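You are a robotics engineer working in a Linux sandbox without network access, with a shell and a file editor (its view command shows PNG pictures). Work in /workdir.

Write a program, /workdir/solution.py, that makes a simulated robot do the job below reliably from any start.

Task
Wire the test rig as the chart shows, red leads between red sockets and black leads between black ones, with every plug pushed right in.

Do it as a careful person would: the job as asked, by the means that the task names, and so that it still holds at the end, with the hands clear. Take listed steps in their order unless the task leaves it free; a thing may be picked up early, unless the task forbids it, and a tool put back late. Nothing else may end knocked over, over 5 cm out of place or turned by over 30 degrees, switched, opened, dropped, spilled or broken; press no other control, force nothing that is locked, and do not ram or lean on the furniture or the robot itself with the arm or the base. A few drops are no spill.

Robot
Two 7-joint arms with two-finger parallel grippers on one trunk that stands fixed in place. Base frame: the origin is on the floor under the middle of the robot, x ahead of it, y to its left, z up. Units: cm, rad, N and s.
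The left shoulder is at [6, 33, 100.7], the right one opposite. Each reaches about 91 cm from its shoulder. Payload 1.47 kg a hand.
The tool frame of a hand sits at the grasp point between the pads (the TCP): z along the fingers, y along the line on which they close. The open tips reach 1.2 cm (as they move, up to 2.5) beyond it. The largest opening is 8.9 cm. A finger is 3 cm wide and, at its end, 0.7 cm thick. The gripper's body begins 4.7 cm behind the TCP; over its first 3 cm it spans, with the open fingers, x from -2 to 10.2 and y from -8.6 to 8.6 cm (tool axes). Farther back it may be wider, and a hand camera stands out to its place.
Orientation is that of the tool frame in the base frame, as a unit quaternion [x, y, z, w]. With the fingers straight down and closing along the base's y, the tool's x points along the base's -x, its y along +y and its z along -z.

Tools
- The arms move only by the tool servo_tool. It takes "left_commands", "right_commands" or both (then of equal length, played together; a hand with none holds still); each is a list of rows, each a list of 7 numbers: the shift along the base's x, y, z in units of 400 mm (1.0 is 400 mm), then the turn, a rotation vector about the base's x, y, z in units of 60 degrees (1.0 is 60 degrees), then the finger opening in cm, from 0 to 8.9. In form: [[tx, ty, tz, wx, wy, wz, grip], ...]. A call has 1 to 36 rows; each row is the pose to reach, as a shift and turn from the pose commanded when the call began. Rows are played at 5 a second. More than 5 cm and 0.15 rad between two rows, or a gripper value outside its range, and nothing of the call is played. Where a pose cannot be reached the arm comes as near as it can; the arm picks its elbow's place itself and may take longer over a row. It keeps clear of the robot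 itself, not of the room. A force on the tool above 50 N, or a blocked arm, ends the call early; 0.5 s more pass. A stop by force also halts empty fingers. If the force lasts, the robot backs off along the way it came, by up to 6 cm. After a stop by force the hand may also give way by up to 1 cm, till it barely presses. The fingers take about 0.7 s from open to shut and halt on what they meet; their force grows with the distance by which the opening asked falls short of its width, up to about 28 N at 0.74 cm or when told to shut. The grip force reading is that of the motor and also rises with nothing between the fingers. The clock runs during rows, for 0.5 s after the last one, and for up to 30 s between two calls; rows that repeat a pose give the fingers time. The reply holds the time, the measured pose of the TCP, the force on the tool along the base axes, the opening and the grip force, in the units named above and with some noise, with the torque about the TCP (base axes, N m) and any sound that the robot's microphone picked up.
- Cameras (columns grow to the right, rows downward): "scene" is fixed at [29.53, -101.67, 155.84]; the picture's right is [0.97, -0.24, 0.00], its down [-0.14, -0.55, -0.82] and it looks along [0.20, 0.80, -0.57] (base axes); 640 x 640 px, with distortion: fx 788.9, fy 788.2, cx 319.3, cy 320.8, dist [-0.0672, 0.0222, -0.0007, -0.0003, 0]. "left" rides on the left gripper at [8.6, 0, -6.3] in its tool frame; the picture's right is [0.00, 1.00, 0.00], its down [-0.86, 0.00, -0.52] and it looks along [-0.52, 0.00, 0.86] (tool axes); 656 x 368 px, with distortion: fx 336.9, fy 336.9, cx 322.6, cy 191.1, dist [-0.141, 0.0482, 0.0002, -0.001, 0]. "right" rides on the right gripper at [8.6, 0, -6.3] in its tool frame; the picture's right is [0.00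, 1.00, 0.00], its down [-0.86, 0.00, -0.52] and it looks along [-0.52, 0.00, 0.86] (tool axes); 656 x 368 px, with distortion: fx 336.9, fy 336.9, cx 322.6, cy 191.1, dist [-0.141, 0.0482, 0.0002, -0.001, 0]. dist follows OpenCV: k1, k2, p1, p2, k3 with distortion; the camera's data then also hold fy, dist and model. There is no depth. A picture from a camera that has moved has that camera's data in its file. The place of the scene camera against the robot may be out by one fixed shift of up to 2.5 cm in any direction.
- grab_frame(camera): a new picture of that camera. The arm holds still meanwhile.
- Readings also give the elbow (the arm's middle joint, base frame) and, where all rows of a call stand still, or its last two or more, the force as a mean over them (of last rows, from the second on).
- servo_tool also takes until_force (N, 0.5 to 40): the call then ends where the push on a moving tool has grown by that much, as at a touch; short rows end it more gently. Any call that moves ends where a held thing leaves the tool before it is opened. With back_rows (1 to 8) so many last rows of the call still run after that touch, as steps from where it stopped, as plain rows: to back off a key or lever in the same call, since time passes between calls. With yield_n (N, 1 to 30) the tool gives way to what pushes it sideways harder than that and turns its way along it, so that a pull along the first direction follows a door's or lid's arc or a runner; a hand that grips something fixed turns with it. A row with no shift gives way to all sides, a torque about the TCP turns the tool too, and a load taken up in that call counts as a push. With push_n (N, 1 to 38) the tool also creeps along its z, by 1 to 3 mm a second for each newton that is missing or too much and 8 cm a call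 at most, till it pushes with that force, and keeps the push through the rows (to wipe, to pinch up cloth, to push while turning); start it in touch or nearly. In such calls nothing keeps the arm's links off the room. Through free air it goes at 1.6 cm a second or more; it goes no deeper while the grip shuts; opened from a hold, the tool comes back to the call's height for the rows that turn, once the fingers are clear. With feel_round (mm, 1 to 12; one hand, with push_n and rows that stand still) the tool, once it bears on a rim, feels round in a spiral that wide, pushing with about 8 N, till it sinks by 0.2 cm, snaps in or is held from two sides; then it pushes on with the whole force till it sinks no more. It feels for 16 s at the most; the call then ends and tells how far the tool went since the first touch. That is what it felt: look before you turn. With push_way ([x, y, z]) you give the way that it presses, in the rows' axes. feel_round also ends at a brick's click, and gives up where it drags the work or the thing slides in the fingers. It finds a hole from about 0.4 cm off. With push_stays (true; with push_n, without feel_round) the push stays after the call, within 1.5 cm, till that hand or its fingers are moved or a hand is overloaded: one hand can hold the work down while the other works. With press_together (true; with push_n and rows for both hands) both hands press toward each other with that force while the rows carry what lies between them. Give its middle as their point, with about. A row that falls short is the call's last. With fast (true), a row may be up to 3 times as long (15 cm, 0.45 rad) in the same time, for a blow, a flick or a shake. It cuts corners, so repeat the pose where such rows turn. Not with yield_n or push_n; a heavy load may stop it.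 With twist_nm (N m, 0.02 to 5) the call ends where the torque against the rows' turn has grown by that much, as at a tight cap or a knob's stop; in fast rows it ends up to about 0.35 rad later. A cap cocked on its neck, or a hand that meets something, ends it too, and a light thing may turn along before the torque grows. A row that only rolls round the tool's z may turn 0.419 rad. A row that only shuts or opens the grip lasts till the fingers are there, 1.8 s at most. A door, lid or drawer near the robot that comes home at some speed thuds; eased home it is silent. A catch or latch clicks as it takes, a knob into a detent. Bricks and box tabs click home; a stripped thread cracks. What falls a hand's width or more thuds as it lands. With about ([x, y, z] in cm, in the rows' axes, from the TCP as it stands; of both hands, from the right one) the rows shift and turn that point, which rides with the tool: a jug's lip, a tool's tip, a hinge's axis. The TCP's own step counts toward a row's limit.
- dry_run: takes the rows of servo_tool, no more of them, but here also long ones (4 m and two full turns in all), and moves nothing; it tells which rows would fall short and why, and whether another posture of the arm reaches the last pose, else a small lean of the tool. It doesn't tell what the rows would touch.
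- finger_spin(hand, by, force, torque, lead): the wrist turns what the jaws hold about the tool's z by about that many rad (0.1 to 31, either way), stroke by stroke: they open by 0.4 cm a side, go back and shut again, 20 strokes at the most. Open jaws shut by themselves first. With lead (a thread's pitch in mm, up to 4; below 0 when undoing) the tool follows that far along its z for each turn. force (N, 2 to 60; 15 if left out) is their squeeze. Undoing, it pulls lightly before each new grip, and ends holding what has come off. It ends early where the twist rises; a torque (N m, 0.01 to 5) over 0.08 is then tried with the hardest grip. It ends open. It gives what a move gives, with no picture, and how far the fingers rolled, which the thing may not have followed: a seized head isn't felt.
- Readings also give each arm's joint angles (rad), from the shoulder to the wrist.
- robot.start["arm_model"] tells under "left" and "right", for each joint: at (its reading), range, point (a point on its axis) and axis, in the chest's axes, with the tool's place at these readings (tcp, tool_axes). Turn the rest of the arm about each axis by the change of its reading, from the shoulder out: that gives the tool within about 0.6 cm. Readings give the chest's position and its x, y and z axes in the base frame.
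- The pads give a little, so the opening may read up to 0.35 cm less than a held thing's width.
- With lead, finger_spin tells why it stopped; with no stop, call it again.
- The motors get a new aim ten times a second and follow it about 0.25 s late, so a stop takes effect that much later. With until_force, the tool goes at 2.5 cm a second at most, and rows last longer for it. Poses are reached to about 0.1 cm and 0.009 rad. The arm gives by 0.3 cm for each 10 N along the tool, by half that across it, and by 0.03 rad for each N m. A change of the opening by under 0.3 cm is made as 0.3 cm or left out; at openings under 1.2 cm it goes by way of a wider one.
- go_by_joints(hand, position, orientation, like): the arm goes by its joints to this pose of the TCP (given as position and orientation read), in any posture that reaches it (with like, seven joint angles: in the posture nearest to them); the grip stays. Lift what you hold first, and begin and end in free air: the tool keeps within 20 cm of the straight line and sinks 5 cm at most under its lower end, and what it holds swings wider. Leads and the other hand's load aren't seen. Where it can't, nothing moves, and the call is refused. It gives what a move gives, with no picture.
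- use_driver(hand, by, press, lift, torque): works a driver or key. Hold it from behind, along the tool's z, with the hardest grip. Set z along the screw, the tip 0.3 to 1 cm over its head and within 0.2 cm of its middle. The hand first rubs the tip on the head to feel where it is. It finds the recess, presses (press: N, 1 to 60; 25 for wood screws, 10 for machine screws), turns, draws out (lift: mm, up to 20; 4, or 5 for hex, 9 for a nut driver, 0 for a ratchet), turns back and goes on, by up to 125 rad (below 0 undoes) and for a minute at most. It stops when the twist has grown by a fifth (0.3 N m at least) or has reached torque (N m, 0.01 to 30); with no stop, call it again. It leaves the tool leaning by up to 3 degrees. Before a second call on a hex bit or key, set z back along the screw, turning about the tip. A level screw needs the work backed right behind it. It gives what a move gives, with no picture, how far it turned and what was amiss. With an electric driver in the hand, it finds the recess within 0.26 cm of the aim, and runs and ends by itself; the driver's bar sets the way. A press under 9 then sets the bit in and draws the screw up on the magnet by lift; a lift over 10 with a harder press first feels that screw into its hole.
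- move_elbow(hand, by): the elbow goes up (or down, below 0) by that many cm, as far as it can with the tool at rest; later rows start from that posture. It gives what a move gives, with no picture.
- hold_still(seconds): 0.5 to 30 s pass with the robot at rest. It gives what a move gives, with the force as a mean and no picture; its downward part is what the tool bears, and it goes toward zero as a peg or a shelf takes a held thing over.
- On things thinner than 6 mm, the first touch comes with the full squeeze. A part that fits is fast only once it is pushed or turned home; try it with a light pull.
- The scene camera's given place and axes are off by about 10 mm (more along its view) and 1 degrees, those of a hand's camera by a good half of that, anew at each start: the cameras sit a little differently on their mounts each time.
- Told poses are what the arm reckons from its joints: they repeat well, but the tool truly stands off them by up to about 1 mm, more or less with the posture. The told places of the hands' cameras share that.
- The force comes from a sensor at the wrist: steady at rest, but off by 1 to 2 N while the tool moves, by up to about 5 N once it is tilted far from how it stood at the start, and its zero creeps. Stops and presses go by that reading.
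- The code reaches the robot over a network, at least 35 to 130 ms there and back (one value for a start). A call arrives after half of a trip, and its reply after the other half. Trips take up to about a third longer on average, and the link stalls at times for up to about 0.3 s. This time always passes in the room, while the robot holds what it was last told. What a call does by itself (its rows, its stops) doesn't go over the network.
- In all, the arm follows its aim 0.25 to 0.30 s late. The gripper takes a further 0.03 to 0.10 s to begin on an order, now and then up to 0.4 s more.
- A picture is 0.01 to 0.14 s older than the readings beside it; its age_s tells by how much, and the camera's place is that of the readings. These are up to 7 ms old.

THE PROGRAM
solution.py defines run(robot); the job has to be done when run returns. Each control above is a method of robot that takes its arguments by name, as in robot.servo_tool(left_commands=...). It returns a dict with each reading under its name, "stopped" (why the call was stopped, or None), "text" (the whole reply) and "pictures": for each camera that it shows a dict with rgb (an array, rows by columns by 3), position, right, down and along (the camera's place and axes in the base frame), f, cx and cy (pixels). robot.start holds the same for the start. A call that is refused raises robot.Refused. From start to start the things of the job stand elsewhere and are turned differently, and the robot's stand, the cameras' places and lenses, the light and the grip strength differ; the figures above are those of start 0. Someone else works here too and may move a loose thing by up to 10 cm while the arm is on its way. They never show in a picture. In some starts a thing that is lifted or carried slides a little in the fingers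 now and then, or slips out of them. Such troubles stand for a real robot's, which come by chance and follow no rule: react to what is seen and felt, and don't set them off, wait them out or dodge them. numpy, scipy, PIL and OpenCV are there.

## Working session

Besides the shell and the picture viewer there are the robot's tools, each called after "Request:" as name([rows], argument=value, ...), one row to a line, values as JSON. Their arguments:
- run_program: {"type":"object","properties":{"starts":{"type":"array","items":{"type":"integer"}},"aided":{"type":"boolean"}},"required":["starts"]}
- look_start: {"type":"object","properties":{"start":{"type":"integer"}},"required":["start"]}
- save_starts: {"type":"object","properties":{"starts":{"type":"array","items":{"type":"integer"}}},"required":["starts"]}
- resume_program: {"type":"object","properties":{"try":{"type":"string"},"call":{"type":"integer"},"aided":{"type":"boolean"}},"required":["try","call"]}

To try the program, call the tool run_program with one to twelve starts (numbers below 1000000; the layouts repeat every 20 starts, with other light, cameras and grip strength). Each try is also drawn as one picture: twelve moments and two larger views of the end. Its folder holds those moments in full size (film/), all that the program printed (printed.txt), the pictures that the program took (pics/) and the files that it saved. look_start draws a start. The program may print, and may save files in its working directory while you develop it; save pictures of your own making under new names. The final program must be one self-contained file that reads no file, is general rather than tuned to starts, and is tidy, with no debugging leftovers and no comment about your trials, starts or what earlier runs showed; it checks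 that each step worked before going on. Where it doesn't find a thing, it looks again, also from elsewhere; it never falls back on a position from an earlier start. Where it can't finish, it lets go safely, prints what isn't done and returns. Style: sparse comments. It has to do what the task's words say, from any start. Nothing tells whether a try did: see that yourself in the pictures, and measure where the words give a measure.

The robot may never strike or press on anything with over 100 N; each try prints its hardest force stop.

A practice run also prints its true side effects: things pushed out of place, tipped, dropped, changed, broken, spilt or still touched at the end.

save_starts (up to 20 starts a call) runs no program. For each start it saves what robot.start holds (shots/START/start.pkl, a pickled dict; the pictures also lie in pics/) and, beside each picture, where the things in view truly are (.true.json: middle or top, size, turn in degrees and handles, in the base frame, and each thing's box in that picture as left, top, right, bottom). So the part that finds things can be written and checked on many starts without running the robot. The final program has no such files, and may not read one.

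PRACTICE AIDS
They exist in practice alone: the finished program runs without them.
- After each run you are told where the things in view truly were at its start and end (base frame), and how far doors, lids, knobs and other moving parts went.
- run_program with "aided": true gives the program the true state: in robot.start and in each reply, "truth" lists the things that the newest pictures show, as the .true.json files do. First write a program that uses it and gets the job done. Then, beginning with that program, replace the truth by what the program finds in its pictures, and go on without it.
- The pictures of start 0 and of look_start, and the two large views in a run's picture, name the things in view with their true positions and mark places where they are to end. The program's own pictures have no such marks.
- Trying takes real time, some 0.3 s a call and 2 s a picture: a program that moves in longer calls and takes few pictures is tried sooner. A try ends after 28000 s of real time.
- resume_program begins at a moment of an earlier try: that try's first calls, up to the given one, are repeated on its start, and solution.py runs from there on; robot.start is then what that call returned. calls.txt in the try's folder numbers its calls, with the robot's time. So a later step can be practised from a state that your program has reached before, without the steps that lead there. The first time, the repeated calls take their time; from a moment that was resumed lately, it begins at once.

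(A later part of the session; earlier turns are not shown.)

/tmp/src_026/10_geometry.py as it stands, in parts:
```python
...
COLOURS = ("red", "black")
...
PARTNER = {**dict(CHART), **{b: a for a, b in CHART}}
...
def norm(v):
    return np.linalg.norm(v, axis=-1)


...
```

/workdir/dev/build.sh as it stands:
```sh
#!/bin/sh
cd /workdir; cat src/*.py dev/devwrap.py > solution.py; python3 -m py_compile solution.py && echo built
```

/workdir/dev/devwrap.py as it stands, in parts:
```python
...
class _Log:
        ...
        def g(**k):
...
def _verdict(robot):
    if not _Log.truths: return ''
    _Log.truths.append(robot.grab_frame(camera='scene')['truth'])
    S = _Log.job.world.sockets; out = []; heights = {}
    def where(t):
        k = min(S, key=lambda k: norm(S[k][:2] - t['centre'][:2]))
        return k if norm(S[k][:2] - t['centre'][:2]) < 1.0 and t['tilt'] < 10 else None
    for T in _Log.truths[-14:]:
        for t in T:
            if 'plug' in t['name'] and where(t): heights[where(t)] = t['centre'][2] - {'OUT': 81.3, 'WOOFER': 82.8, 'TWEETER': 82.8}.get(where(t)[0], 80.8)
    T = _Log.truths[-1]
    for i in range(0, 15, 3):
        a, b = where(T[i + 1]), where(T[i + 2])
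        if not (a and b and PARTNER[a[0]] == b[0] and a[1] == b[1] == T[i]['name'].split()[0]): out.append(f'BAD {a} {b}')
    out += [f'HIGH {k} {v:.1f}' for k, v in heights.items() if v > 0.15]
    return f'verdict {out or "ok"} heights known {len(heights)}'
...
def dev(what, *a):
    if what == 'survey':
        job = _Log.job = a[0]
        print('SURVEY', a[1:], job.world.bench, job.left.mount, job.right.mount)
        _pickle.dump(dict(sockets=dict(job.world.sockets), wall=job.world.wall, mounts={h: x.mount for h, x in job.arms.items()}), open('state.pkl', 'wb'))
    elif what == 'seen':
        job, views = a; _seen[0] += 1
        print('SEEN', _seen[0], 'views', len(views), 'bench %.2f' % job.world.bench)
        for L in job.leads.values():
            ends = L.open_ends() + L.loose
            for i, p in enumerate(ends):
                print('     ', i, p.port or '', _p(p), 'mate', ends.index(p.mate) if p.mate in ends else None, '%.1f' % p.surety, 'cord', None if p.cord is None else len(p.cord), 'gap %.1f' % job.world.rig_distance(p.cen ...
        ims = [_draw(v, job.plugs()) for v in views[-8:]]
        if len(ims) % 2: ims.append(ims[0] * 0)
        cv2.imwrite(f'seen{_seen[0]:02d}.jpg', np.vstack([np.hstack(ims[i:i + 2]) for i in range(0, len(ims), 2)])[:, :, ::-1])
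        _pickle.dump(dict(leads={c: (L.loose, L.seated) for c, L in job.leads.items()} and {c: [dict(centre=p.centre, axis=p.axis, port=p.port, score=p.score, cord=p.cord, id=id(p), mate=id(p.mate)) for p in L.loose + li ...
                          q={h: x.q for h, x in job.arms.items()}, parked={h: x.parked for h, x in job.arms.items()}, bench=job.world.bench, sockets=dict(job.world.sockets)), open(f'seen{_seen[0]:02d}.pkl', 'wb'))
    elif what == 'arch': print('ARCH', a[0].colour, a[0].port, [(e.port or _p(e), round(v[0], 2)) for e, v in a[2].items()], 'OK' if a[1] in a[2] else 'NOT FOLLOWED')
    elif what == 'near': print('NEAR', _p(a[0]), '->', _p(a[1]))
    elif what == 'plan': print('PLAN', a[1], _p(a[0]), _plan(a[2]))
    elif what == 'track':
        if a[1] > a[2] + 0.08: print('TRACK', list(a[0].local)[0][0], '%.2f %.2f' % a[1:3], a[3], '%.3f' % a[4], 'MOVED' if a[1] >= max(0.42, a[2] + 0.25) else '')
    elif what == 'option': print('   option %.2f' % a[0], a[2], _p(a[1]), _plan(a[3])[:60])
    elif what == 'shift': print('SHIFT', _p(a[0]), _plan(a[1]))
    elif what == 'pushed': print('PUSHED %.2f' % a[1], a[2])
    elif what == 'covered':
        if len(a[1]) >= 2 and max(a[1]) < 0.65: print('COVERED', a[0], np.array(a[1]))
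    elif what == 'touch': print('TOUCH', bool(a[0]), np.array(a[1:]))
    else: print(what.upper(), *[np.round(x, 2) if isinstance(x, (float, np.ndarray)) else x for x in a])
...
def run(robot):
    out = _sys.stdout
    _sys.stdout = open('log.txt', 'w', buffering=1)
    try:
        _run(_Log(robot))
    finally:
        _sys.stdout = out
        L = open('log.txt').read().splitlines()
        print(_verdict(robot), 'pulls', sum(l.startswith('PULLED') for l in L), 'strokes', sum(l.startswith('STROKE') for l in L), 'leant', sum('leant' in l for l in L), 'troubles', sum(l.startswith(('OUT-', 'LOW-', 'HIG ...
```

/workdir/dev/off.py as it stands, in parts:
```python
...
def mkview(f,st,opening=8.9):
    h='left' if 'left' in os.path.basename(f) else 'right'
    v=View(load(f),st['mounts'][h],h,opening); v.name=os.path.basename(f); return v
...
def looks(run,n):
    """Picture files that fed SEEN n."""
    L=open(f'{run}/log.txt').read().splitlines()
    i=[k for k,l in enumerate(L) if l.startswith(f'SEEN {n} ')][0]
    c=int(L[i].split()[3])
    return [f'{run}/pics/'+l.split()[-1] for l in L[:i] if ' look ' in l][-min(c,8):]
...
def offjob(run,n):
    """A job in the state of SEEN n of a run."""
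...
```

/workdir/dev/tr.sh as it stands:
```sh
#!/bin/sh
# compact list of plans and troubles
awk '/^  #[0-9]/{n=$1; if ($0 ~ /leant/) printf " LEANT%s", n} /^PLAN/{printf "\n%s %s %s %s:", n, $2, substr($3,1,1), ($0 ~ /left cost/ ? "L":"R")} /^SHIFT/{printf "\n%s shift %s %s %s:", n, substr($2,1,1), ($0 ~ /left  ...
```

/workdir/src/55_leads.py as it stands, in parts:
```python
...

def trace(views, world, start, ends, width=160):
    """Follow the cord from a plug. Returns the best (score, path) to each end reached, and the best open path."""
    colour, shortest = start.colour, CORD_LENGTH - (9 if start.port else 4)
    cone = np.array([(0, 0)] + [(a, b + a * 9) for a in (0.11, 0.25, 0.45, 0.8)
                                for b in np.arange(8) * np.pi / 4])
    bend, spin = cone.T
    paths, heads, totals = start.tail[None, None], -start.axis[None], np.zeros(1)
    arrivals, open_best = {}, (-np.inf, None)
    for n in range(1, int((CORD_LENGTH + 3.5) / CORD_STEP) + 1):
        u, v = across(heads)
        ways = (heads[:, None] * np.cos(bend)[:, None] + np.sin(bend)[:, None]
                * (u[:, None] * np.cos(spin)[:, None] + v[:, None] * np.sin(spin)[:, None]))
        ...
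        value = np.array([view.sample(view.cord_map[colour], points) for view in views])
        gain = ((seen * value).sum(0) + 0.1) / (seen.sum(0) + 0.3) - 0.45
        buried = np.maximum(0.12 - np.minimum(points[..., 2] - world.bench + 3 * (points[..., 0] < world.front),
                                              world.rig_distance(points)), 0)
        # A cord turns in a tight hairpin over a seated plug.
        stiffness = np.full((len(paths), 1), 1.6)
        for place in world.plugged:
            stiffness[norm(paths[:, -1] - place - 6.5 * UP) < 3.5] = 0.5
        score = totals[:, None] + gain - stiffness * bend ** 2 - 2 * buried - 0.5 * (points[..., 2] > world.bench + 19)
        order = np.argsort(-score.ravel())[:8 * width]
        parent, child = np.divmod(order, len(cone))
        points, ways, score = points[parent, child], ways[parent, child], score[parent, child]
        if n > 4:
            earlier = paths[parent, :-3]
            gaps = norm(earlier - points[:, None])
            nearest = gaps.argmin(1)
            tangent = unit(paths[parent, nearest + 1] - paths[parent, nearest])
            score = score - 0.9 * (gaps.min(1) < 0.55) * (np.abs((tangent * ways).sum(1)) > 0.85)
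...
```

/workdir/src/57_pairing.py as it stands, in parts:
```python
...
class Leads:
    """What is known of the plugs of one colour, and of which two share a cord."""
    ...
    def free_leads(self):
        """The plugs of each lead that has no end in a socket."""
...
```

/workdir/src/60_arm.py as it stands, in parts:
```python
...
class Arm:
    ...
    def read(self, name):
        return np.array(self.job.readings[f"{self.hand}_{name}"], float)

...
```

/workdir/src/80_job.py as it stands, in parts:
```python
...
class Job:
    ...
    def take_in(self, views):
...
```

```bash
cd /workdir && export OMP_NUM_THREADS=1 OPENBLAS_NUM_THREADS=1 && python3 - <<'E'
def sub(f,a,b):
    s=open(f).read(); assert s.count(a)==1,(f,a,s.count(a)); open(f,'w').write(s.replace(a,b))
L='src/55_leads.py'
sub(L,"0.45, 0.8)","0.45, 0.8, 1.25)")
sub(L,"width=160","width=320")
sub(L,'''        score = totals[:, None] + gain - stiffness * bend ** 2 - 2 * buried - 0.5 * (points[..., 2] > world.bench + 19)
''','''        bending = np.minimum(stiffness * bend ** 2, 0.55 * bend)
        score = totals[:, None] + gain - bending - 2 * buried - 0.5 * (points[..., 2] > world.bench + 19)
''')
s=open('dev/devwrap.py').read()
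i,j=s.index("    T = _Log.truths[-1]\n"),s.index("    out += [f'HIGH")
s=s[:i]+'''    T = _Log.truths[-1]; n = 0
    for i, t in enumerate(T[:-2]):
        if 'plug' not in t['name'] and 'plug' in T[i + 1]['name'] and 'plug' in T[i + 2]['name']:
            a, b = where(T[i + 1]), where(T[i + 2]); n += 1
            if not (a and b and PARTNER[a[0]] == b[0] and a[1] == b[1] == t['name'].split()[0]): out.append(f'BAD {a} {b}')
    if n < 5: out.append(f'only {n} leads listed')
'''+s[j:]
s=s.replace("'MOVED' if a[1] >= max(0.42, a[2] + 0.25) else ''","'MOVED' if a[1] >= max(0.44, a[2] + (0.1 if norm(a[3]) < 1.5 and abs(a[4]) < 0.1 else 0.25)) else ''")
s=s.replace("'pulls', sum(l.startswith('PULLED') for l in L), ","'pushes', sum(l.startswith('PUSHED') for l in L), 'shifts', sum(l.startswith('SHIFT') for l in L), ")
open('dev/devwrap.py','w').write(s)
E
cat > /tmp/t4.py <<'E'
exec(open('/workdir/dev/off.py').read())
for run in sorted(glob.glob('runs/026_start*'))[int(sys.argv[1])::2]:
    old,st=offjob(run,1); job,_=offjob(run,1); w=job.world
    vs=[mkview(f,st) for f in looks(run,1)]
    job.leads={c:Leads(c,w) for c in COLOURS}; t=time.time(); job.take_in(vs); out=[]
    for c,L in job.leads.items():
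        out.append(f'{c} {len(L.loose)}/{len(old.leads[c].loose)} '+' '.join('%.1f:%.1f:%s'%(norm(g[0].centre-g[-1].centre),g[0].surety,len(g[0].cord) if g[0].cord is not None else None) for g in L.free_leads()))
    print(run[-3:],'%.0fs'%(time.time()-t),*out)
E
(python3 /tmp/t4.py 0 > /tmp/o0.txt 2>&1 &); python3 /tmp/t4.py 1; sleep 15; cat /tmp/o0.txt; sh dev/build.sh
```

```text
102 34s red 6/6 4.2:7.0:51 4.9:6.7:51 4.2:7.0:50 black 6/6 4.2:6.6:51 4.2:6.3:51 4.2:6.6:51
107 36s red 6/6 4.2:6.9:51 4.2:7.0:51 4.2:7.0:51 black 6/6 4.2:6.5:51 4.2:1.6:55 4.2:6.5:51
109 36s red 6/6 3.9:7.2:51 4.2:7.0:51 4.2:6.9:51 black 6/6 3.1:6.4:51 4.2:6.4:51 4.2:1.6:55
114 41s red 6/6 4.2:6.9:51 6.0:7.0:51 4.2:6.8:50 black 6/6 4.2:1.6:51 4.2:6.6:51 4.4:6.5:51
117 36s red 6/6 4.2:6.7:51 4.2:1.6:55 4.2:6.8:51 black 6/6 4.2:6.4:52 4.3:6.1:51 4.2:6.1:51
119 38s red 6/6 4.2:6.9:51 4.2:7.1:51 4.9:6.9:51 black 6/6 2.6:1.6:55 4.2:6.6:51 4.2:6.5:51
101 34s red 6/6 4.2:7.0:51 4.2:6.9:51 4.2:6.8:51 black 6/6 4.4:6.6:51 4.2:1.6:55 4.2:6.8:51
105 33s red 6/6 4.2:7.0:51 4.2:7.1:51 3.4:6.8:51 black 6/6 4.2:6.5:51 4.2:1.6:55 4.1:6.2:52
108 33s red 6/6 4.2:7.0:51 4.2:7.0:50 4.2:6.9:51 black 6/6 4.3:6.5:51 4.2:6.7:51 4.2:6.4:51
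113 36s red 6/6 4.0:6.9:51 4.2:7.1:51 4.2:7.1:51 black 6/6 4.2:6.7:51 4.3:6.6:51 4.2:1.6:55
115 37s red 6/6 4.2:6.7:52 4.2:6.9:51 4.2:6.8:51 black 6/6 4.2:6.0:51 4.2:6.4:51 4.3:6.3:51
118 36s red 6/6 4.3:7.0:51 4.2:7.0:51 4.2:7.0:51 black 6/6 2.4:6.6:52 4.2:6.6:51 4.2:3.8:55
built
```

Request:
run_program(starts=[108,115,114,101,120,123,124,126,130,131,132,136], aided=true)

```text
start 108: the program ran to its end; ended at 1354 s after 566 calls; force stops 0; side effects: none; picture: runs/027_start108/film.png
truly, at the start (base frame, cm): red test lead middle [31.9, 39.7, 74.4]; red banana plug middle [28.0, 51.6, 74.6], turned -177.0 degrees; red banana plug middle [32.1, 52.5, 74.6], turned -170.0 degrees; black test lead middle [33.8, 34.3, 74.3]; black banana plug middle [37.5, 46.4, 74.7], turned -124.0 degrees; black banana plug middle [41.2, 44.6, 74.6], turned 154.0 degrees; red test lead middle [43.3, -4.8, 74.3]; red banana plug middle [38.8, 7.0, 74.6], turned 13.0 degrees; red banana plug middle [42.9, 7.8, 74.6], turned -170.0 degrees; black test lead middle [30.3, 2.1, 74.3]; black banana plug middle [29.8, 14.8, 74.6], turned 171.0 degrees; black banana plug middle [34.0, 14.3, 74.6], turned 172.0 degrees; red test lead middle [32.9, -28.4, 74.3]; red banana plug middle [31.4, -15.8, 74.6], turned 140.0 degrees; red banana plug middle [35.6, -16.1, 74.6], turned 176.0 degrees; black test lead middle [41.7, -20.1, 74.3]
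truly, at the end (base frame, cm): red test lead middle [51.8, 33.1, 80.2]; red banana plug middle [53.5, 40.6, 81.3], turned 21.0 degrees; red banana plug middle [51.1, 27.9, 80.8], turned -64.0 degrees; black test lead middle [56.2, 30.1, 80.7]; black banana plug middle [51.1, 24.5, 80.8], turned -28.0 degrees; black banana plug middle [53.8, 37.2, 81.4], turned 27.0 degrees; red test lead middle [50.0, 4.9, 84.1]; red banana plug middle [50.9, 18.9, 80.8], turned 71.0 degrees; red banana plug middle [53.0, -5.2, 82.8], turned -54.0 degrees; black test lead middle [49.6, 1.3, 83.3]; black banana plug middle [50.9, 15.5, 80.8], turned 77.0 degrees; black banana plug middle [52.3, -8.5, 82.8], turned -17.0 degrees; red test lead middle [49.9, -5.8, 83.6]; red banana plug middle [50.8, 9.9, 80.8], turned 63.0 degrees; red banana plug middle [50.2, -18.4, 82.8], turned -2.0 degrees; black test lead middle [47.9, -8.8, 83.0]
verdict ok heights known 10 pushes 12 shifts 3 strokes 0 leant 0 troubles 1

start 115: the program ran to its end; ended at 1426 s after 632 calls; force stops 0; side effects: none; picture: runs/027_start115/film.png
truly, at the start (base frame, cm): red test lead middle [36.5, 17.5, 74.3]; red banana plug middle [36.0, 29.5, 74.6], turned 167.0 degrees; red banana plug middle [40.1, 28.7, 74.6], turned -10.0 degrees; black test lead middle [46.7, 26.6, 74.3]; black banana plug middle [43.3, 38.8, 74.6], turned -176.0 degrees; black banana plug middle [47.5, 39.3, 74.6], turned -175.0 degrees; red test lead middle [50.9, 0.1, 74.3]; red banana plug middle [46.3, 11.8, 74.6], turned 155.0 degrees; red banana plug middle [50.4, 12.7, 74.6], turned -169.0 degrees; black test lead middle [34.7, -3.2, 74.3]; black banana plug middle [33.2, 9.4, 74.6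], turned -1.0 degrees; black banana plug middle [37.4, 9.2, 74.6], turned 177.0 degrees; red test lead middle [33.9, -35.0, 74.3]; red banana plug middle [33.0, -22.4, 74.6], turned 137.0 degrees; red banana plug middle [37.2, -22.9, 74.6], turned 173.0 degrees; black test lead middle [43.1, -31.8, 74.3]
truly, at the end (base frame, cm): red test lead middle [56.9, 19.0, 82.5]; red banana plug middle [59.7, 29.8, 81.3], turned 113.0 degrees; red banana plug middle [57.8, 16.3, 80.8], turned -32.0 degrees; black test lead middle [56.3, 16.9, 81.8]; black banana plug middle [60.0, 26.4, 81.3], turned 66.0 degrees; black banana plug middle [57.8, 12.9, 80.8], turned -13.0 degrees; red test lead middle [55.2, -5.1, 84.3]; red banana plug middle [53.7, -15.0, 82.8], turned -8.0 degrees; red banana plug middle [57.9, 7.3, 80.8], turned 55.0 degrees; black test lead middle [53.3, -9.5, 82.1]; black banana plug middle [57.9, 3.9, 80.8], turned 52.0 degrees; black banana plug middle [53.7, -18.4, 82.8], turned -33.0 degrees; red test lead middle [56.1, -16.3, 85.2]; red banana plug middle [58.0, -1.7, 80.8], turned 44.0 degrees; red banana plug middle [53.9, -28.5, 82.8], turned -23.0 degrees; black test lead middle [54.1, -21.1, 85.1]
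verdict ok heights known 10 pushes 15 shifts 2 strokes 12 leant 0 troubles 1

start 114: the program ran to its end; ended at 1350 s after 604 calls; force stops 0; side effects: none; picture: runs/027_start114/film.png
truly, at the start (base frame, cm): red test lead middle [42.5, 33.8, 74.3]; red banana plug middle [40.3, 46.2, 74.6], turned 56.0 degrees; red banana plug middle [44.5, 46.2, 74.6], turned 179.0 degrees; black test lead middle [50.1, 29.9, 74.4]; black banana plug middle [48.6, 41.0, 74.6], turned 169.0 degrees; black banana plug middle [52.7, 40.3, 74.6], turned -10.0 degrees; red test lead middle [52.5, 1.7, 74.4]; red banana plug middle [50.2, 15.0, 74.6], turned 1.0 degrees; red banana plug middle [56.0, 13.2, 74.6], turned -178.0 degrees; black test lead middle [55.5, 10.8, 74.3]; black banana plug middle [50.3, 22.1, 74.6], turned -172.0 degrees; black banana plug middle [54.4, 23.6, 74.6], turned -164.0 degrees; red test lead middle [43.0, -25.9, 74.3]; red banana plug middle [40.3, -13.5, 74.6], turned 146.0 degrees; red banana plug middle [44.5, -13.3, 74.6], turned -179.0 degrees; black test lead middle [57.1, -25.2, 74.3]
truly, at the end (base frame, cm): red test lead middle [60.9, 30.8, 81.4]; red banana plug middle [59.1, 40.3, 81.3], turned 115.0 degrees; red banana plug middle [65.1, 27.2, 80.8], turned 17.0 degrees; black test lead middle [62.2, 30.3, 82.0]; black banana plug middle [65.1, 23.8, 80.8], turned 43.0 degrees; black banana plug middle [59.0, 36.9, 81.3], turned 35.0 degrees; red test lead middle [64.8, 4.8, 84.1]; red banana plug middle [65.0, 18.2, 80.8], turned 85.0 degrees; red banana plug middle [63.1, -4.4, 82.8], turned -35.0 degrees; black test lead middle [65.6, 3.9, 84.9]; black banana plug middle [64.9, 14.8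, 80.8], turned 91.0 degrees; black banana plug middle [63.4, -7.8, 82.9], turned 18.0 degrees; red test lead middle [65.3, -5.9, 84.9]; red banana plug middle [64.9, 9.2, 80.8], turned 61.0 degrees; red banana plug middle [64.0, -17.9, 82.8], turned 1.0 degrees; black test lead middle [64.4, -9.8, 84.7]
verdict ok heights known 10 pushes 14 shifts 3 strokes 6 leant 0 troubles 3

start 101: the program ran to its end; ended at 1322 s after 581 calls; force stops 0; side effects: none; picture: runs/027_start101/film.png
truly, at the start (base frame, cm): red test lead middle [38.6, 41.1, 74.3]; red banana plug middle [34.1, 52.9, 74.6], turned -174.0 degrees; red banana plug middle [38.3, 53.7, 74.6], turned -170.0 degrees; black test lead middle [42.6, 27.1, 74.3]; black banana plug middle [43.0, 39.8, 74.7], turned -85.0 degrees; black banana plug middle [47.4, 38.8, 74.6], turned 167.0 degrees; red test lead middle [45.7, -0.6, 74.3]; red banana plug middle [45.4, 10.9, 74.6], turned 174.0 degrees; red banana plug middle [49.6, 10.5, 74.6], turned 173.0 degrees; black test lead middle [30.2, 4.4, 73.8]; black banana plug middle [35.2, 16.1, 74.6], turned -34.0 degrees; black banana plug middle [38.6, 13.7, 74.6], turned -34.0 degrees; red test lead middle [36.6, -24.4, 74.3]; red banana plug middle [34.6, -11.9, 74.6], turned 142.0 degrees; red banana plug middle [38.8, -12.0, 74.6], turned 178.0 degrees; black test lead middle [46.5, -20.9, 74.3]
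truly, at the end (base frame, cm): red test lead middle [54.1, 32.0, 80.0]; red banana plug middle [56.1, 27.2, 80.8], turned -32.0 degrees; black test lead middle [56.4, 26.7, 83.0]; black banana plug middle [59.4, 37.6, 81.3], turned 98.0 degrees; black banana plug middle [56.2, 23.8, 80.8], turned 15.0 degrees; red test lead middle [55.4, 3.7, 82.8]; red banana plug middle [56.4, 18.2, 80.8], turned 52.0 degrees; red banana plug middle [57.6, -5.5, 82.8], turned -48.0 degrees; black test lead middle [55.0, 0.7, 83.3]; black banana plug middle [56.5, 14.8, 80.8], turned 64.0 degrees; black banana plug middle [57.3, -8.9, 82.8], turned 29.0 degrees; red test lead middle [57.8, -6.6, 84.6]; red banana plug middle [56.7, 9.2, 80.8], turned 50.0 degrees; red banana plug middle [56.4, -19.0, 82.8], turned -4.0 degrees; black test lead middle [58.8, -8.2, 91.1]; black banana plug middle [56.2, -22.3, 82.8], turned 1.0 degrees
verdict ['only 4 leads listed'] heights known 11 pushes 15 shifts 2 strokes 10 leant 0 troubles 0

start 120: the program ran to its end; ended at 1411 s after 614 calls; force stops 0; side effects: none; picture: runs/027_start120/film.png
truly, at the start (base frame, cm): red test lead middle [47.8, 17.0, 74.3]; red banana plug middle [46.3, 27.7, 74.6], turned -155.0 degrees; red banana plug middle [50.0, 29.6, 74.6], turned 24.0 degrees; black test lead middle [63.4, 18.3, 74.3]; black banana plug middle [56.2, 28.8, 74.6], turned -157.0 degrees; black banana plug middle [60.0, 30.4, 74.6], turned 30.0 degrees; red test lead middle [55.7, 2.3, 74.4]; red banana plug middle [61.0, 14.7, 74.6], turned -32.0 degrees; red banana plug middle [65.8, 9.2, 74.9], turned -29.0 degrees; black test lead middle [54.8, -0.9, 74.5]; black banana plug middle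 [39.8, -3.1, 74.6], turned -81.0 degrees; black banana plug middle [49.9, 12.4, 74.6], turned 38.0 degrees; red test lead middle [46.6, -31.9, 74.3]; red banana plug middle [45.2, -19.3, 74.6], turned 140.0 degrees; red banana plug middle [49.4, -19.6, 74.6], turned 175.0 degrees; black test lead middle [56.3, -31.5, 74.3]
truly, at the end (base frame, cm): red test lead middle [69.0, 21.3, 81.0]; red banana plug middle [70.5, 17.2, 80.8], turned 62.0 degrees; red banana plug middle [68.5, 31.2, 81.3], turned -61.0 degrees; black test lead middle [68.3, -6.5, 84.0]; black banana plug middle [71.2, 4.8, 80.8], turned 75.0 degrees; black banana plug middle [65.8, -19.1, 82.8], turned 25.0 degrees; red test lead middle [69.2, -3.1, 84.4]; red banana plug middle [65.7, -15.7, 82.8], turned -2.0 degrees; red banana plug middle [71.0, 8.2, 80.8], turned -40.0 degrees; black test lead middle [67.7, 17.8, 80.4]; black banana plug middle [68.8, 27.8, 81.3], turned 68.0 degrees; black banana plug middle [70.7, 13.8, 80.8], turned 67.0 degrees; red test lead middle [69.0, -16.2, 84.9]; red banana plug middle [71.5, -0.7, 80.8], turned 55.0 degrees; red banana plug middle [66.2, -29.1, 82.8], turned -21.0 degrees; black test lead middle [67.7, -20.7, 84.1]
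verdict ok heights known 10 pushes 12 shifts 5 strokes 0 leant 0 troubles 2

start 123: the program ran to its end; ended at 1163 s after 517 calls; force stops 0; side effects: none; picture: runs/027_start123/film.png
truly, at the start (base frame, cm): red test lead middle [45.4, 32.0, 74.4]; red banana plug middle [40.1, 43.7, 74.6], turned 16.0 degrees; red banana plug middle [44.6, 44.4, 74.7], turned -1.0 degrees; black test lead middle [48.0, 36.1, 74.3]; black banana plug middle [49.0, 48.7, 74.6], turned 166.0 degrees; black banana plug middle [53.0, 47.6, 74.6], turned 167.0 degrees; red test lead middle [48.2, 5.8, 74.3]; red banana plug middle [48.1, 18.4, 74.6], turned 130.0 degrees; red banana plug middle [52.2, 17.8, 74.6], turned 169.0 degrees; black test lead middle [36.5, 1.5, 74.1]; black banana plug middle [41.6, 13.1, 74.6], turned -34.0 degrees; black banana plug middle [45.1, 10.8, 74.6], turned -34.0 degrees; red test lead middle [42.6, -32.0, 74.3]; red banana plug middle [39.6, -19.8, 74.6], turned 133.0 degrees; red banana plug middle [43.7, -19.5, 74.6], turned -177.0 degrees; black test lead middle [47.5, -22.7, 74.3]
truly, at the end (base frame, cm): red test lead middle [58.0, 28.0, 80.0]; red banana plug middle [63.4, 36.0, 81.3], turned 105.0 degrees; red banana plug middle [59.4, 22.9, 80.8], turned -21.0 degrees; black test lead middle [59.9, 24.1, 81.5]; black banana plug middle [59.8, 19.5, 80.8], turned 16.0 degrees; black banana plug middle [63.9, 32.7, 81.3], turned -90.0 degrees; red test lead middle [59.1, 0.1, 82.4]; red banana plug middle [60.4, 14.0, 80.8], turned 106.0 degrees; red banana plug middle [61.4, -9.1, 82.8], turned -43.0 degrees; black test lead middle [59.4, -3.0, 83.3]; black banana plug middle [60.8, 10.6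, 80.8], turned 87.0 degrees; black banana plug middle [61.0, -12.4, 82.8], turned 31.0 degrees; red test lead middle [58.7, -10.4, 83.4]; red banana plug middle [61.4, 5.0, 80.8], turned 48.0 degrees; red banana plug middle [60.1, -22.5, 82.8], turned -31.0 degrees; black test lead middle [58.7, -13.6, 83.1]
verdict ok heights known 10 pushes 12 shifts 2 strokes 0 leant 0 troubles 0

start 124: the program ran to its end; ended at 1216 s after 543 calls; force stops 0; side effects: none; picture: runs/027_start124/film.png
truly, at the start (base frame, cm): red test lead middle [43.7, 20.5, 74.3]; red banana plug middle [42.4, 33.1, 74.6], turned 139.0 degrees; red banana plug middle [46.6, 32.8, 74.6], turned 175.0 degrees; black test lead middle [53.5, 29.5, 74.3]; black banana plug middle [47.8, 40.8, 74.6], turned -165.0 degrees; black banana plug middle [51.8, 42.1, 74.6], turned -164.0 degrees; red test lead middle [59.4, -11.6, 74.3]; red banana plug middle [56.9, -1.9, 74.6], turned -143.0 degrees; red banana plug middle [60.2, 0.7, 74.6], turned -144.0 degrees; black test lead middle [54.0, -5.2, 74.3]; black banana plug middle [51.1, 6.7, 74.6], turned -168.0 degrees; black banana plug middle [55.2, 7.6, 74.6], turned -168.0 degrees; red test lead middle [44.9, -27.4, 74.3]; red banana plug middle [42.7, -15.0, 74.6], turned 144.0 degrees; red banana plug middle [46.9, -15.0, 74.6], turned 179.0 degrees; black test lead middle [57.9, -33.2, 74.3]
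truly, at the end (base frame, cm): red test lead middle [65.7, 19.7, 81.4]; red banana plug middle [64.1, 29.8, 81.3], turned 115.0 degrees; red banana plug middle [67.6, 16.5, 80.8], turned 24.0 degrees; black test lead middle [71.9, 22.3, 84.5]; black banana plug middle [64.2, 26.4, 81.3], turned 108.0 degrees; black banana plug middle [67.8, 13.1, 80.8], turned 50.0 degrees; red test lead middle [64.8, -5.5, 83.2]; red banana plug middle [68.1, 7.5, 80.8], turned 5.0 degrees; red banana plug middle [67.3, -15.6, 82.8], turned -47.0 degrees; black test lead middle [65.6, -9.5, 82.1]; black banana plug middle [68.2, 4.1, 80.8], turned 106.0 degrees; black banana plug middle [67.3, -19.0, 82.8], turned -37.0 degrees; red test lead middle [68.5, -16.6, 84.9]; red banana plug middle [68.5, -1.5, 80.8], turned 55.0 degrees; red banana plug middle [67.4, -29.1, 82.8], turned -38.0 degrees; black test lead middle [65.5, -19.4, 87.1]
verdict ok heights known 10 pushes 14 shifts 1 strokes 6 leant 13 troubles 0

start 126: the program ran to its end; ended at 1190 s after 556 calls; force stops 0; side effects: none; picture: runs/027_start126/film.png
truly, at the start (base frame, cm): red test lead middle [46.8, 16.7, 74.3]; red banana plug middle [44.9, 28.7, 74.6], turned -174.0 degrees; red banana plug middle [49.1, 29.3, 74.6], turned -173.0 degrees; black test lead middle [52.2, 26.9, 74.3]; black banana plug middle [51.4, 39.6, 74.6], turned 170.0 degrees; black banana plug middle [55.5, 38.9, 74.6], turned 170.0 degrees; red test lead middle [54.9, -11.0, 74.3]; red banana plug middle [54.5, 0.1, 74.6], turned 178.0 degrees; red banana plug middle [58.7, 0.0, 74.6], turned 177.0 degrees; black test lead middle [48.1, 1.4, 74.3]; black banana plug middle [51.0, 13.7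, 74.6], turned 157.0 degrees; black banana plug middle [54.9, 12.0, 74.6], turned 156.0 degrees; red test lead middle [47.6, -32.8, 74.3]; red banana plug middle [44.6, -20.5, 74.6], turned 178.0 degrees; red banana plug middle [48.7, -20.2, 74.6], turned -177.0 degrees; black test lead middle [57.9, -30.0, 74.3]
truly, at the end (base frame, cm): red test lead middle [65.5, 20.4, 81.1]; red banana plug middle [67.2, 16.3, 80.8], turned 11.0 degrees; red banana plug middle [64.4, 30.0, 81.3], turned -19.0 degrees; black test lead middle [64.5, 16.1, 82.1]; black banana plug middle [64.0, 26.6, 81.3], turned 119.0 degrees; black banana plug middle [67.1, 12.9, 80.8], turned -1.0 degrees; red test lead middle [63.9, -7.9, 83.8]; red banana plug middle [66.8, 7.3, 80.8], turned 43.0 degrees; red banana plug middle [64.7, -15.7, 82.8], turned -50.0 degrees; black test lead middle [63.3, -9.1, 82.4]; black banana plug middle [66.7, 3.9, 80.8], turned 45.0 degrees; black banana plug middle [64.6, -19.0, 82.8], turned -29.0 degrees; red test lead middle [65.8, -16.8, 84.9]; red banana plug middle [66.4, -1.6, 80.8], turned 49.0 degrees; red banana plug middle [64.3, -29.2, 82.8], turned -5.0 degrees; black test lead middle [62.9, -19.5, 87.8]
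verdict ok heights known 11 pushes 13 shifts 3 strokes 4 leant 0 troubles 1

start 130: the program ran to its end; ended at 1281 s after 534 calls; force stops 0; side effects: none; picture: runs/027_start130/film.png
truly, at the start (base frame, cm): red test lead middle [23.6, 21.5, 74.3]; red banana plug middle [24.9, 34.1, 74.6], turned -12.0 degrees; red banana plug middle [28.9, 32.9, 74.6], turned 163.0 degrees; black test lead middle [35.6, 19.6, 74.3]; black banana plug middle [34.1, 31.6, 74.6], turned 177.0 degrees; black banana plug middle [38.3, 31.4, 74.6], turned 177.0 degrees; red test lead middle [39.0, -1.5, 74.3]; red banana plug middle [34.7, 10.4, 74.6], turned 11.0 degrees; red banana plug middle [38.9, 11.1, 74.6], turned -171.0 degrees; black test lead middle [31.0, -0.2, 74.3]; black banana plug middle [24.7, 10.8, 74.6], turned -161.0 degrees; black banana plug middle [28.6, 12.2, 74.6], turned -160.0 degrees; red test lead middle [27.2, -33.8, 74.4]; red banana plug middle [24.6, -21.3, 74.6], turned 5.0 degrees; red banana plug middle [27.9, -21.4, 74.6], turned -1.0 degrees; black test lead middle [31.3, -30.0, 74.3]
truly, at the end (base frame, cm): red test lead middle [44.2, 20.5, 81.8]; red banana plug middle [45.5, 29.7, 81.3], turned -167.0 degrees; red banana plug middle [46.2, 17.2, 80.8], turned -3.0 degrees; black test lead middle [43.9, 15.9, 81.6]; black banana plug middle [46.2, 13.8, 80.8], turned -1.0 degrees; black banana plug middle [45.3, 26.3, 81.3], turned -126.0 degrees; red test lead middle [45.0, -5.5, 83.2]; red banana plug middle [46.2, 8.2, 80.8], turned 70.0 degrees; red banana plug middle [49.2, -14.7, 82.8], turned -55.0 degrees; black test lead middle [46.4, -9.2, 82.4]; black banana plug middle [46.2, 4.8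, 80.8], turned 94.0 degrees; black banana plug middle [49.0, -18.1, 82.8], turned -54.0 degrees; red test lead middle [46.2, -16.3, 82.8]; red banana plug middle [46.2, -0.8, 80.8], turned 41.0 degrees; red banana plug middle [48.4, -28.2, 82.8], turned -1.0 degrees; black test lead middle [50.4, -17.3, 90.5]
verdict ok heights known 10 pushes 12 shifts 2 strokes 0 leant 0 troubles 2

start 131: the program ran to its end; ended at 1357 s after 592 calls; force stops 0; side effects: none; picture: runs/027_start131/film.png
truly, at the start (base frame, cm): red test lead middle [38.6, 40.1, 74.3]; red banana plug middle [34.0, 51.8, 74.6], turned 155.0 degrees; red banana plug middle [38.1, 52.7, 74.6], turned -169.0 degrees; black test lead middle [47.0, 37.0, 74.3]; black banana plug middle [44.2, 49.3, 74.6], turned -178.0 degrees; black banana plug middle [48.4, 49.6, 74.6], turned -177.0 degrees; red test lead middle [44.7, 10.1, 74.3]; red banana plug middle [42.1, 22.5, 74.6], turned 104.0 degrees; red banana plug middle [46.3, 22.6, 74.6], turned -180.0 degrees; black test lead middle [39.2, 1.8, 74.3]; black banana plug middle [35.4, 13.9, 74.6], turned -175.0 degrees; black banana plug middle [39.5, 14.4, 74.6], turned -173.0 degrees; red test lead middle [46.0, -29.2, 74.3]; red banana plug middle [41.1, -17.6, 74.7], turned -65.0 degrees; red banana plug middle [45.2, -16.6, 74.7], turned 177.0 degrees; black test lead middle [40.6, -18.9, 74.3]
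truly, at the end (base frame, cm): red test lead middle [56.6, 30.4, 80.6]; red banana plug middle [57.0, 39.8, 81.3], turned 100.0 degrees; red banana plug middle [60.1, 26.3, 80.8], turned -35.0 degrees; black test lead middle [59.7, 30.7, 81.3]; black banana plug middle [60.1, 23.0, 80.8], turned 143.0 degrees; black banana plug middle [57.3, 36.5, 81.3], turned 47.0 degrees; red test lead middle [58.5, 4.7, 82.5]; red banana plug middle [59.9, 17.3, 80.8], turned 58.0 degrees; red banana plug middle [58.5, -5.8, 82.8], turned 18.0 degrees; black test lead middle [57.8, 2.1, 83.2]; black banana plug middle [59.9, 14.0, 80.8], turned 64.0 degrees; black banana plug middle [58.1, -9.2, 82.8], turned 23.0 degrees; red test lead middle [56.8, -6.8, 84.6]; red banana plug middle [59.7, 8.4, 80.8], turned 48.0 degrees; red banana plug middle [56.7, -19.2, 82.8], turned -63.0 degrees; black test lead middle [55.9, -10.1, 83.3]
verdict ok heights known 10 pushes 14 shifts 1 strokes 7 leant 0 troubles 2

start 132: the program ran to its end; ended at 1459 s after 606 calls; force stops 0; side effects: none; picture: runs/027_start132/film.png
truly, at the start (base frame, cm): red test lead middle [29.4, 24.3, 74.3]; red banana plug middle [29.7, 37.1, 74.6], turned -7.0 degrees; red banana plug middle [33.5, 36.0, 74.6], turned 167.0 degrees; black test lead middle [35.1, 26.6, 74.4]; black banana plug middle [39.2, 38.0, 74.6], turned 154.0 degrees; black banana plug middle [41.6, 37.6, 74.6], turned 154.0 degrees; red test lead middle [38.8, -1.6, 74.3]; red banana plug middle [38.0, 11.0, 74.6], turned 140.0 degrees; red banana plug middle [42.2, 10.6, 74.6], turned 173.0 degrees; black test lead middle [30.4, 1.9, 74.3]; black banana plug middle [28.8, 14.4, 74.6],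 turned 176.0 degrees; black banana plug middle [33.1, 14.2, 74.6], turned 176.0 degrees; red test lead middle [33.3, -33.7, 74.3]; red banana plug middle [29.4, -21.7, 74.6], turned 14.0 degrees; red banana plug middle [33.6, -21.1, 74.6], turned 6.0 degrees; black test lead middle [40.6, -27.8, 74.3]
truly, at the end (base frame, cm): red test lead middle [49.6, 27.9, 82.1]; red banana plug middle [52.8, 30.0, 81.3], turned 137.0 degrees; red banana plug middle [48.6, 18.1, 80.8], turned 36.0 degrees; black test lead middle [48.6, 23.7, 81.7]; black banana plug middle [52.8, 26.6, 81.4], turned 79.0 degrees; black banana plug middle [48.6, 14.7, 80.8], turned 15.0 degrees; red test lead middle [47.1, -4.5, 83.6]; red banana plug middle [48.5, 9.1, 80.8], turned 62.0 degrees; red banana plug middle [51.7, -13.6, 82.8], turned -53.0 degrees; black test lead middle [47.1, -8.5, 82.2]; black banana plug middle [48.5, 5.7, 80.8], turned 54.0 degrees; black banana plug middle [51.7, -17.0, 82.8], turned -53.0 degrees; red test lead middle [48.3, -15.5, 83.1]; red banana plug middle [48.4, 0.1, 80.8], turned 40.0 degrees; red banana plug middle [51.7, -27.1, 82.8], turned -44.0 degrees; black test lead middle [53.4, -16.1, 90.3]
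verdict ok heights known 10 pushes 12 shifts 6 strokes 0 leant 0 troubles 1

start 136: the program ran to its end; ended at 2214 s after 1058 calls; force stops 0; side effects: none; picture: runs/027_start136/film.png
truly, at the start (base frame, cm): red test lead middle [47.6, 23.9, 74.3]; red banana plug middle [46.0, 36.4, 74.6], turned 84.0 degrees; red banana plug middle [50.2, 36.3, 74.6], turned 176.0 degrees; black test lead middle [55.3, 36.3, 74.3]; black banana plug middle [48.6, 47.0, 74.6], turned -158.0 degrees; black banana plug middle [52.5, 48.6, 74.6], turned -157.0 degrees; red test lead middle [50.8, 5.7, 74.3]; red banana plug middle [48.0, 18.5, 74.6], turned 178.0 degrees; red banana plug middle [52.4, 17.8, 74.6], turned -171.0 degrees; black test lead middle [50.4, -1.4, 74.4]; black banana plug middle [41.7, 7.9, 74.6], turned 35.0 degrees; black banana plug middle [45.4, 10.1, 74.7], turned 23.0 degrees; red test lead middle [36.0, -30.5, 74.0]; red banana plug middle [40.3, -18.6, 74.6], turned -30.0 degrees; red banana plug middle [43.9, -20.8, 74.6], turned -30.0 degrees; black test lead middle [52.9, -24.8, 74.3]
truly, at the end (base frame, cm): red test lead middle [59.8, 27.1, 82.9]; red banana plug middle [57.2, 39.9, 81.4], turned 64.0 degrees; red banana plug middle [61.2, 22.2, 80.8], turned 56.0 degrees; black test lead middle [53.6, 28.8, 77.4]; black banana plug middle [61.2, 18.8, 80.9], turned 18.0 degrees; black banana plug middle [40.4, 25.1, 75.0], turned 5.0 degrees; red test lead middle [58.5, 0.8, 82.9]; red banana plug middle [61.2, 13.2, 80.8], turned 65.0 degrees; red banana plug middle [59.6, -7.7, 83.0], turned -44.0 degrees; black test lead middle [57.4, -3.5, 82.3]; black banana plug middle [61.2, 9.8, 80.8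], turned 63.0 degrees; black banana plug middle [58.9, -11.1, 82.8], turned -38.0 degrees; red test lead middle [57.9, -8.8, 84.5]; red banana plug middle [61.2, 4.2, 80.8], turned 54.0 degrees; red banana plug middle [56.7, -20.9, 82.8], turned -32.0 degrees; black test lead middle [55.4, -13.2, 82.8]
verdict ["BAD ('IN', 'black') None", "HIGH ('WOOFER', 'red') 0.2"] heights known 9 pushes 11 shifts 12 strokes 0 leant 0 troubles 14 Not done: the black lead from OUT to IN.
```

```bash
cd /workdir && cp -r src /tmp/src_027 && for s in 136 124; do echo == $s; sh dev/tr.sh 027_start$s | cut -c1-330; done; grep -m3 leant runs/027_start124/log.txt | cut -c1-420
```

```text
== 136
 s1
#21 TWEETER r R: 1.63! s2
#54 HIGH r R: 1.69! s3
#86 WOOFER b R: 1.76! s4
#119 LOW b R: 1.70! s5
#154 TWEETER b R: 1.71! s6
#192 shift b R ends: s7
#231 shift b R ends: s8
#271 shift b R ends: s9
#305 HIGH b R: 1.57! s10
#337 WOOFER r R: 1.56! s11
#370 shift r L ends: s12
#397 LOW r R: 1.61! s13
#433 IN r L: 1.58! s14
#473 OUT r L: 1.77! s15
#509 shift b L ends: s16
#537 IN b L: 1.70! s17
#571 shift b L cord: [#578 the fingers closed to 0.0 cm, which is not the width] s18
#589 shift b L cord: [#595 the fingers closed to 0.0 cm, which is not the width] s19
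#606 shift b L cord: [#613 the fingers closed to 0.0 cm, which is not the width] s20
#624 shift b L cord: [#631 the fingers closed to 0.0 cm, which is not the width] s21
#643 shift b L cord: [#649 the fingers closed to 0.0 cm, which is not the width] s22
#660 OUT b L: [#689 a plug could not be carried to its socket (stopped i] s23
#700 OUT b L: [#738 a plug could not be carried to its socket (stopped i] s24
#750 shift b L ends: s25
#778 shift b L barrel: s26
#804 OUT b L: [#825 a plug could not be carried to its socket (stopped i] s27
#836 OUT b R: [#861 a plug could not be carried to its socket (stopped i] s28
#872 OUT b L: [#894 a plug could not be carried to its socket (stopped i] s29
#905 OUT b R: [#928 a plug could not be carried to its socket (stopped i] s30
#939 OUT b L: [#961 a plug could not be carried to its socket (stopped i] s31
#972 OUT b L: [#994 a plug could not be carried to its socket (stopped i] s32
#1005 OUT b L: [#1027 a plug could not be carried to its socket (stopped i] s33 s34 s35 [Not done: the black lead from OUT to IN.]
== 124
 s1
#20 TWEETER r R: 1.78! s2
#54 HIGH r R: 1.69! s3
#85 WOOFER b R: 1.27~~~~ 1.76! s4
#149 LOW b R: 1.71! s5
#182 HIGH b R: 1.86! s6
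#218 shift b R ends: s7
#246 TWEETER b R: 1.73! s8
#280 IN r L: 1.97! s9
#317 OUT r L: 1.95! s10
#353 WOOFER r R: LEANT#357 LEANT#358 LEANT#359 LEANT#360 LEANT#361 LEANT#370 LEANT#377 1.70! LEANT#380 LEANT#381 LEANT#382 LEANT#383 LEANT#384 LEANT#385 s11
#397 LOW r R: 1.70! s12
#429 IN b L: 1.76~~ 1.73! s13
#489 OUT b L: 1.93! s14 s15 s16
  #357 go_by left n0  t825.2 real1438 p[49.09, 31.09, 143.89] F[-1.8, -0.6, -2.2] w8.87 q[ 1.38 -0.41 -0.49  1.43  1.83 -1.12 -2.06] dq 2.08 stopped (left hand): the arm was blocked (forearm on something outside); the commanded pose is now the measure ['the left forearm leant on something, up to 25 N']
  #358 servo right n1  t827.5 real1440 p[44.06, -40.97, 136.7] F[-1.3, 0.9, -1.3] w1.89 q[ 0.58 -0.89 -0.39  1.99 -0.52  0.97  0.21]   ['the left forearm leant on something, up to 6 N']
  #359 go_by right n0  t829.0 real1441 p[56.34, -21.95, 123.04] F[-1.7, 0.7, -1.6] w1.89 q[ 0.24 -0.28  0.17  1.9  -0.67  1.    0.81] dq 0.01  ['the left forearm leant on something, up to 9 N']
```

```bash
cd /workdir && for s in 108 115 114 101 120 123 126 130 131 132; do echo == $s; sh dev/tr.sh 027_start$s | cut -c1-200 | grep -v -E '^#[0-9]+ [A-Z]+ [rb] [LR]: [12]\.[0-9]+! s[0-9]+( s[0-9]+)*$' | grep -v '^ s1$'; done
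```

```text
== 108
#87 shift b R ends: s4
#386 shift b L cord: s13
#412 IN b L: [#436 a plug has turned too far in the fingers] s14
#482 shift b L ends: s16
== 115
#186 shift b R ends: s7
#250 shift r R ends: s9
#343 IN r R: 1.32~~~~ 1.82! s12
#408 OUT r L: 1.04~~~~ 1.42~~~~ 1.83! s13
#510 IN b L: [#528 the arm has no way from a plug to its socket] s14
== 114
#154 shift b L ends: s6
#218 HIGH b R: 1.52~~~ 1.54! s8
#276 WOOFER b L: 0.25~~~ 2.12! s9
#407 OUT r L: [#423 a plug could not be carried to its socket (stopped i] s12
#507 shift b L cord: [#515 the fingers closed to 0.0 cm, which is not the width] s15
#529 shift b L cord: [#536 the fingers closed to 0.0 cm, which is not the width] s16
== 101
#149 WOOFER r R: 1.62~~~~ 1.66! s6
#247 WOOFER b L: 1.46~~~ 1.25~~~ 2.05! s8
#407 shift r L ends: s11
#468 shift b L barrel: s13
== 120
#124 shift b R ends: s5
#221 shift r L ends: s8
#283 shift b L ends: s10
#387 IN b R: 1.68! s13 [#422 the other end of a black lead was not found] s14 [#430 the other end of a black lead was not found] s15
#473 shift r L ends: s17
#534 shift r L cord: s19
== 123
#325 shift r L ends: s11
#431 shift b L ends: s14
== 126
#87 WOOFER b R: 1.40~~~~ 1.67! s4
#152 shift b R ends: s5
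#312 shift b R ends: [#320 a plug is no longer where it was seen] s10
#333 shift b R ends: s11
== 130
#298 IN r L: [#316 the arm has no way from a plug to its socket] s10
#366 shift r L cord: [#367 the arm found no way to a plug] s12
#451 shift b L ends: s15
== 131
#151 WOOFER r L: 1.36~~~~ 1.85! s6
#291 LOW b R: 1.44~~~ 1.88! s9
#386 shift r L ends: s11
#452 IN b L: [#468 the arm has no way from a plug to its socket] s13
#516 IN b L: [#532 the arm has no way from a plug to its socket] s15
== 132
#118 shift b R ends: s5
#248 shift b R ends: s9
#344 shift r L barrel: s12
#448 shift b L ends: [#449 the arm found no way to a plug] s15
#458 shift b L ends: s16
#524 shift b L barrel: s18
```

```bash
cd /workdir && awk '/^  #353 /,/^  #361 /' runs/027_start124/log.txt | cut -c1-330; grep -m1 SURVEY runs/027_start124/log.txt; awk '/^  #38[4-8] /' runs/027_start124/log.txt | cut -c1-250
```

```text
  #353 look left 397_left.png
TRACK OUT 0.91 0.81 [0.  0.3 0. ] -0.012 MOVED
ARCH red OUT [('IN', 0.38)] OK
SEEN 10 views 4 bench 74.07
      0  r[60.43  0.25 74.68][-0.58  0.82 -0.02]0.90 mate 1 3.2 cord 51 gap 4.5 
      1  r[57.48 -2.33 74.64][-0.58  0.81 -0.01]0.87 mate 0 3.2 cord 51 gap 7.5 
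      0  b[47.91 40.47 74.71][-0.29  0.96  0.05]0.94 mate 1 3.2 cord 51 gap 12.5 
      1  b[51.94 41.75 74.68][-0.29  0.96  0.03]0.92 mate 0 3.2 cord 51 gap 8.5 
   option 4.98 WOOFER r[60.43  0.25 74.68][-0.58  0.82 -0.02]0.90 right cost 3.51 grasp 1.76 barrel retreat [-0.16 -0.08  0.98
   option 6.18 LOW r[60.43  0.25 74.68][-0.58  0.82 -0.02]0.90 left cost 3.04 grasp 1.76 barrel retreat [-0.16 -0.08  0.98]
   option 6.34 IN b[51.94 41.75 74.68][-0.29  0.96  0.03]0.92 left cost 2.18 grasp 0.66 barrel retreat [ 0.01 -0.03  1.  ]
   option 6.56 WOOFER r[57.48 -2.33 74.64][-0.58  0.81 -0.01]0.87 right cost 2.87 grasp 1.22 barrel retreat [-0.  0.  1.] axis
PLAN WOOFER r[60.43  0.25 74.68][-0.58  0.82 -0.02]0.90 right cost 3.51 grasp 1.76 barrel retreat [-0.16 -0.08  0.98] axis [-1.    0.    0.09] centre [-0.51 -0.    2.37] open 1.9
  #354 go_by left n0  t817.7 real1433 p[46.02, -9.92, 112.01] F[-0.9, 0.7, -1.6] w8.87 q[ 1.92  0.35 -1.04  1.54 -0.4   1.2   1.44] dq 0.05  
  #355 go_by left n0  t819.4 real1434 p[39.55, -18.78, 129.16] F[-1.3, 0.5, -1.5] w8.87 q[ 1.35  0.34 -0.3   0.9  -0.29  1.44  1.07] dq 0.02  
  #356 go_by left n0  t821.5 real1435 p[50.92, 13.21, 136.9] F[-0.9, 0.0, -1.5] w8.87 q[ 0.42 -0.25 -0.05  1.46  0.12  1.2   0.36] dq 0.02  
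  #357 go_by left n0  t825.2 real1438 p[49.09, 31.09, 143.89] F[-1.8, -0.6, -2.2] w8.87 q[ 1.38 -0.41 -0.49  1.43  1.83 -1.12 -2.06] dq 2.08 stopped (left hand): the arm was blocked (forearm on something outside); the commanded pose is now the measure ['the left forearm leant on something, up to 25 N']
  #358 servo right n1  t827.5 real1440 p[44.06, -40.97, 136.7] F[-1.3, 0.9, -1.3] w1.89 q[ 0.58 -0.89 -0.39  1.99 -0.52  0.97  0.21]   ['the left forearm leant on something, up to 6 N']
  #359 go_by right n0  t829.0 real1441 p[56.34, -21.95, 123.04] F[-1.7, 0.7, -1.6] w1.89 q[ 0.24 -0.28  0.17  1.9  -0.67  1.    0.81] dq 0.01  ['the left forearm leant on something, up to 9 N']
  #360 go_by right n0  t830.8 real1442 p[60.94, -10.39, 97.42] F[-1.1, 0.5, -1.1] w1.89 q[-0.09  0.33  0.71  1.79 -0.81  1.03  1.41] dq 0.01  ['the left forearm leant on something, up to 8 N']
  #361 go_by right n0  t832.3 real1445 p[58.67, -1.39, 87.87] F[0.2, 1.0, -0.3] w1.89 q[-0.4   0.87  1.2   1.7  -0.89  1.01  1.98] dq 0.06  ['the left forearm leant on something, up to 10 N']
SURVEY (48.968890216600116,) 74.07081812290899 [ 0.3   0.21 -0.3   0.02 -0.   -0.  ] [ 0.27  0.01  0.4  -0.   -0.   -0.01]
  #384 go_by left n0  t881.4 real1517 p[49.49, 29.36, 147.78] F[-1.9, -1.0, -2.1] w8.87 q[ 1.21 -0.4  -0.37  1.46  1.82 -0.93 -2.03] dq 0.39 stopped (left hand): the arm was blocked; the commanded pose is now the measured one ['the left forearm leant
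  #385 go_by left n0  t883.0 real1518 p[47.58, 19.74, 156.51] F[-2.6, -1.9, -2.1] w8.87 q[ 0.87 -0.43 -0.11  1.6   1.57 -0.42 -1.54] dq 0.03  ['the left forearm leant on something, up to 12 N']
  #386 go_by left n0  t884.4 real1519 p[42.44, 5.21, 155.21] F[-2.3, -1.7, -1.8] w8.87 q[ 0.61 -0.47  0.11  1.75  1.29  0.07 -1.06] dq 0.04  
  #387 go_by left n0  t885.9 real1520 p[44.71, 15.91, 149.98] F[-1.9, -1.3, -2.0] w8.87 q[ 0.05 -0.66  0.18  1.89  0.9   0.5  -0.7 ] dq 0.03  
  #388 go_by left n0  t887.4 real1520 p[43.95, 32.0, 136.72] F[-2.0, -0.5, -1.6] w8.87 q[-0.52 -0.85  0.24  2.04  0.5   0.94 -0.33] dq 0.04  
```

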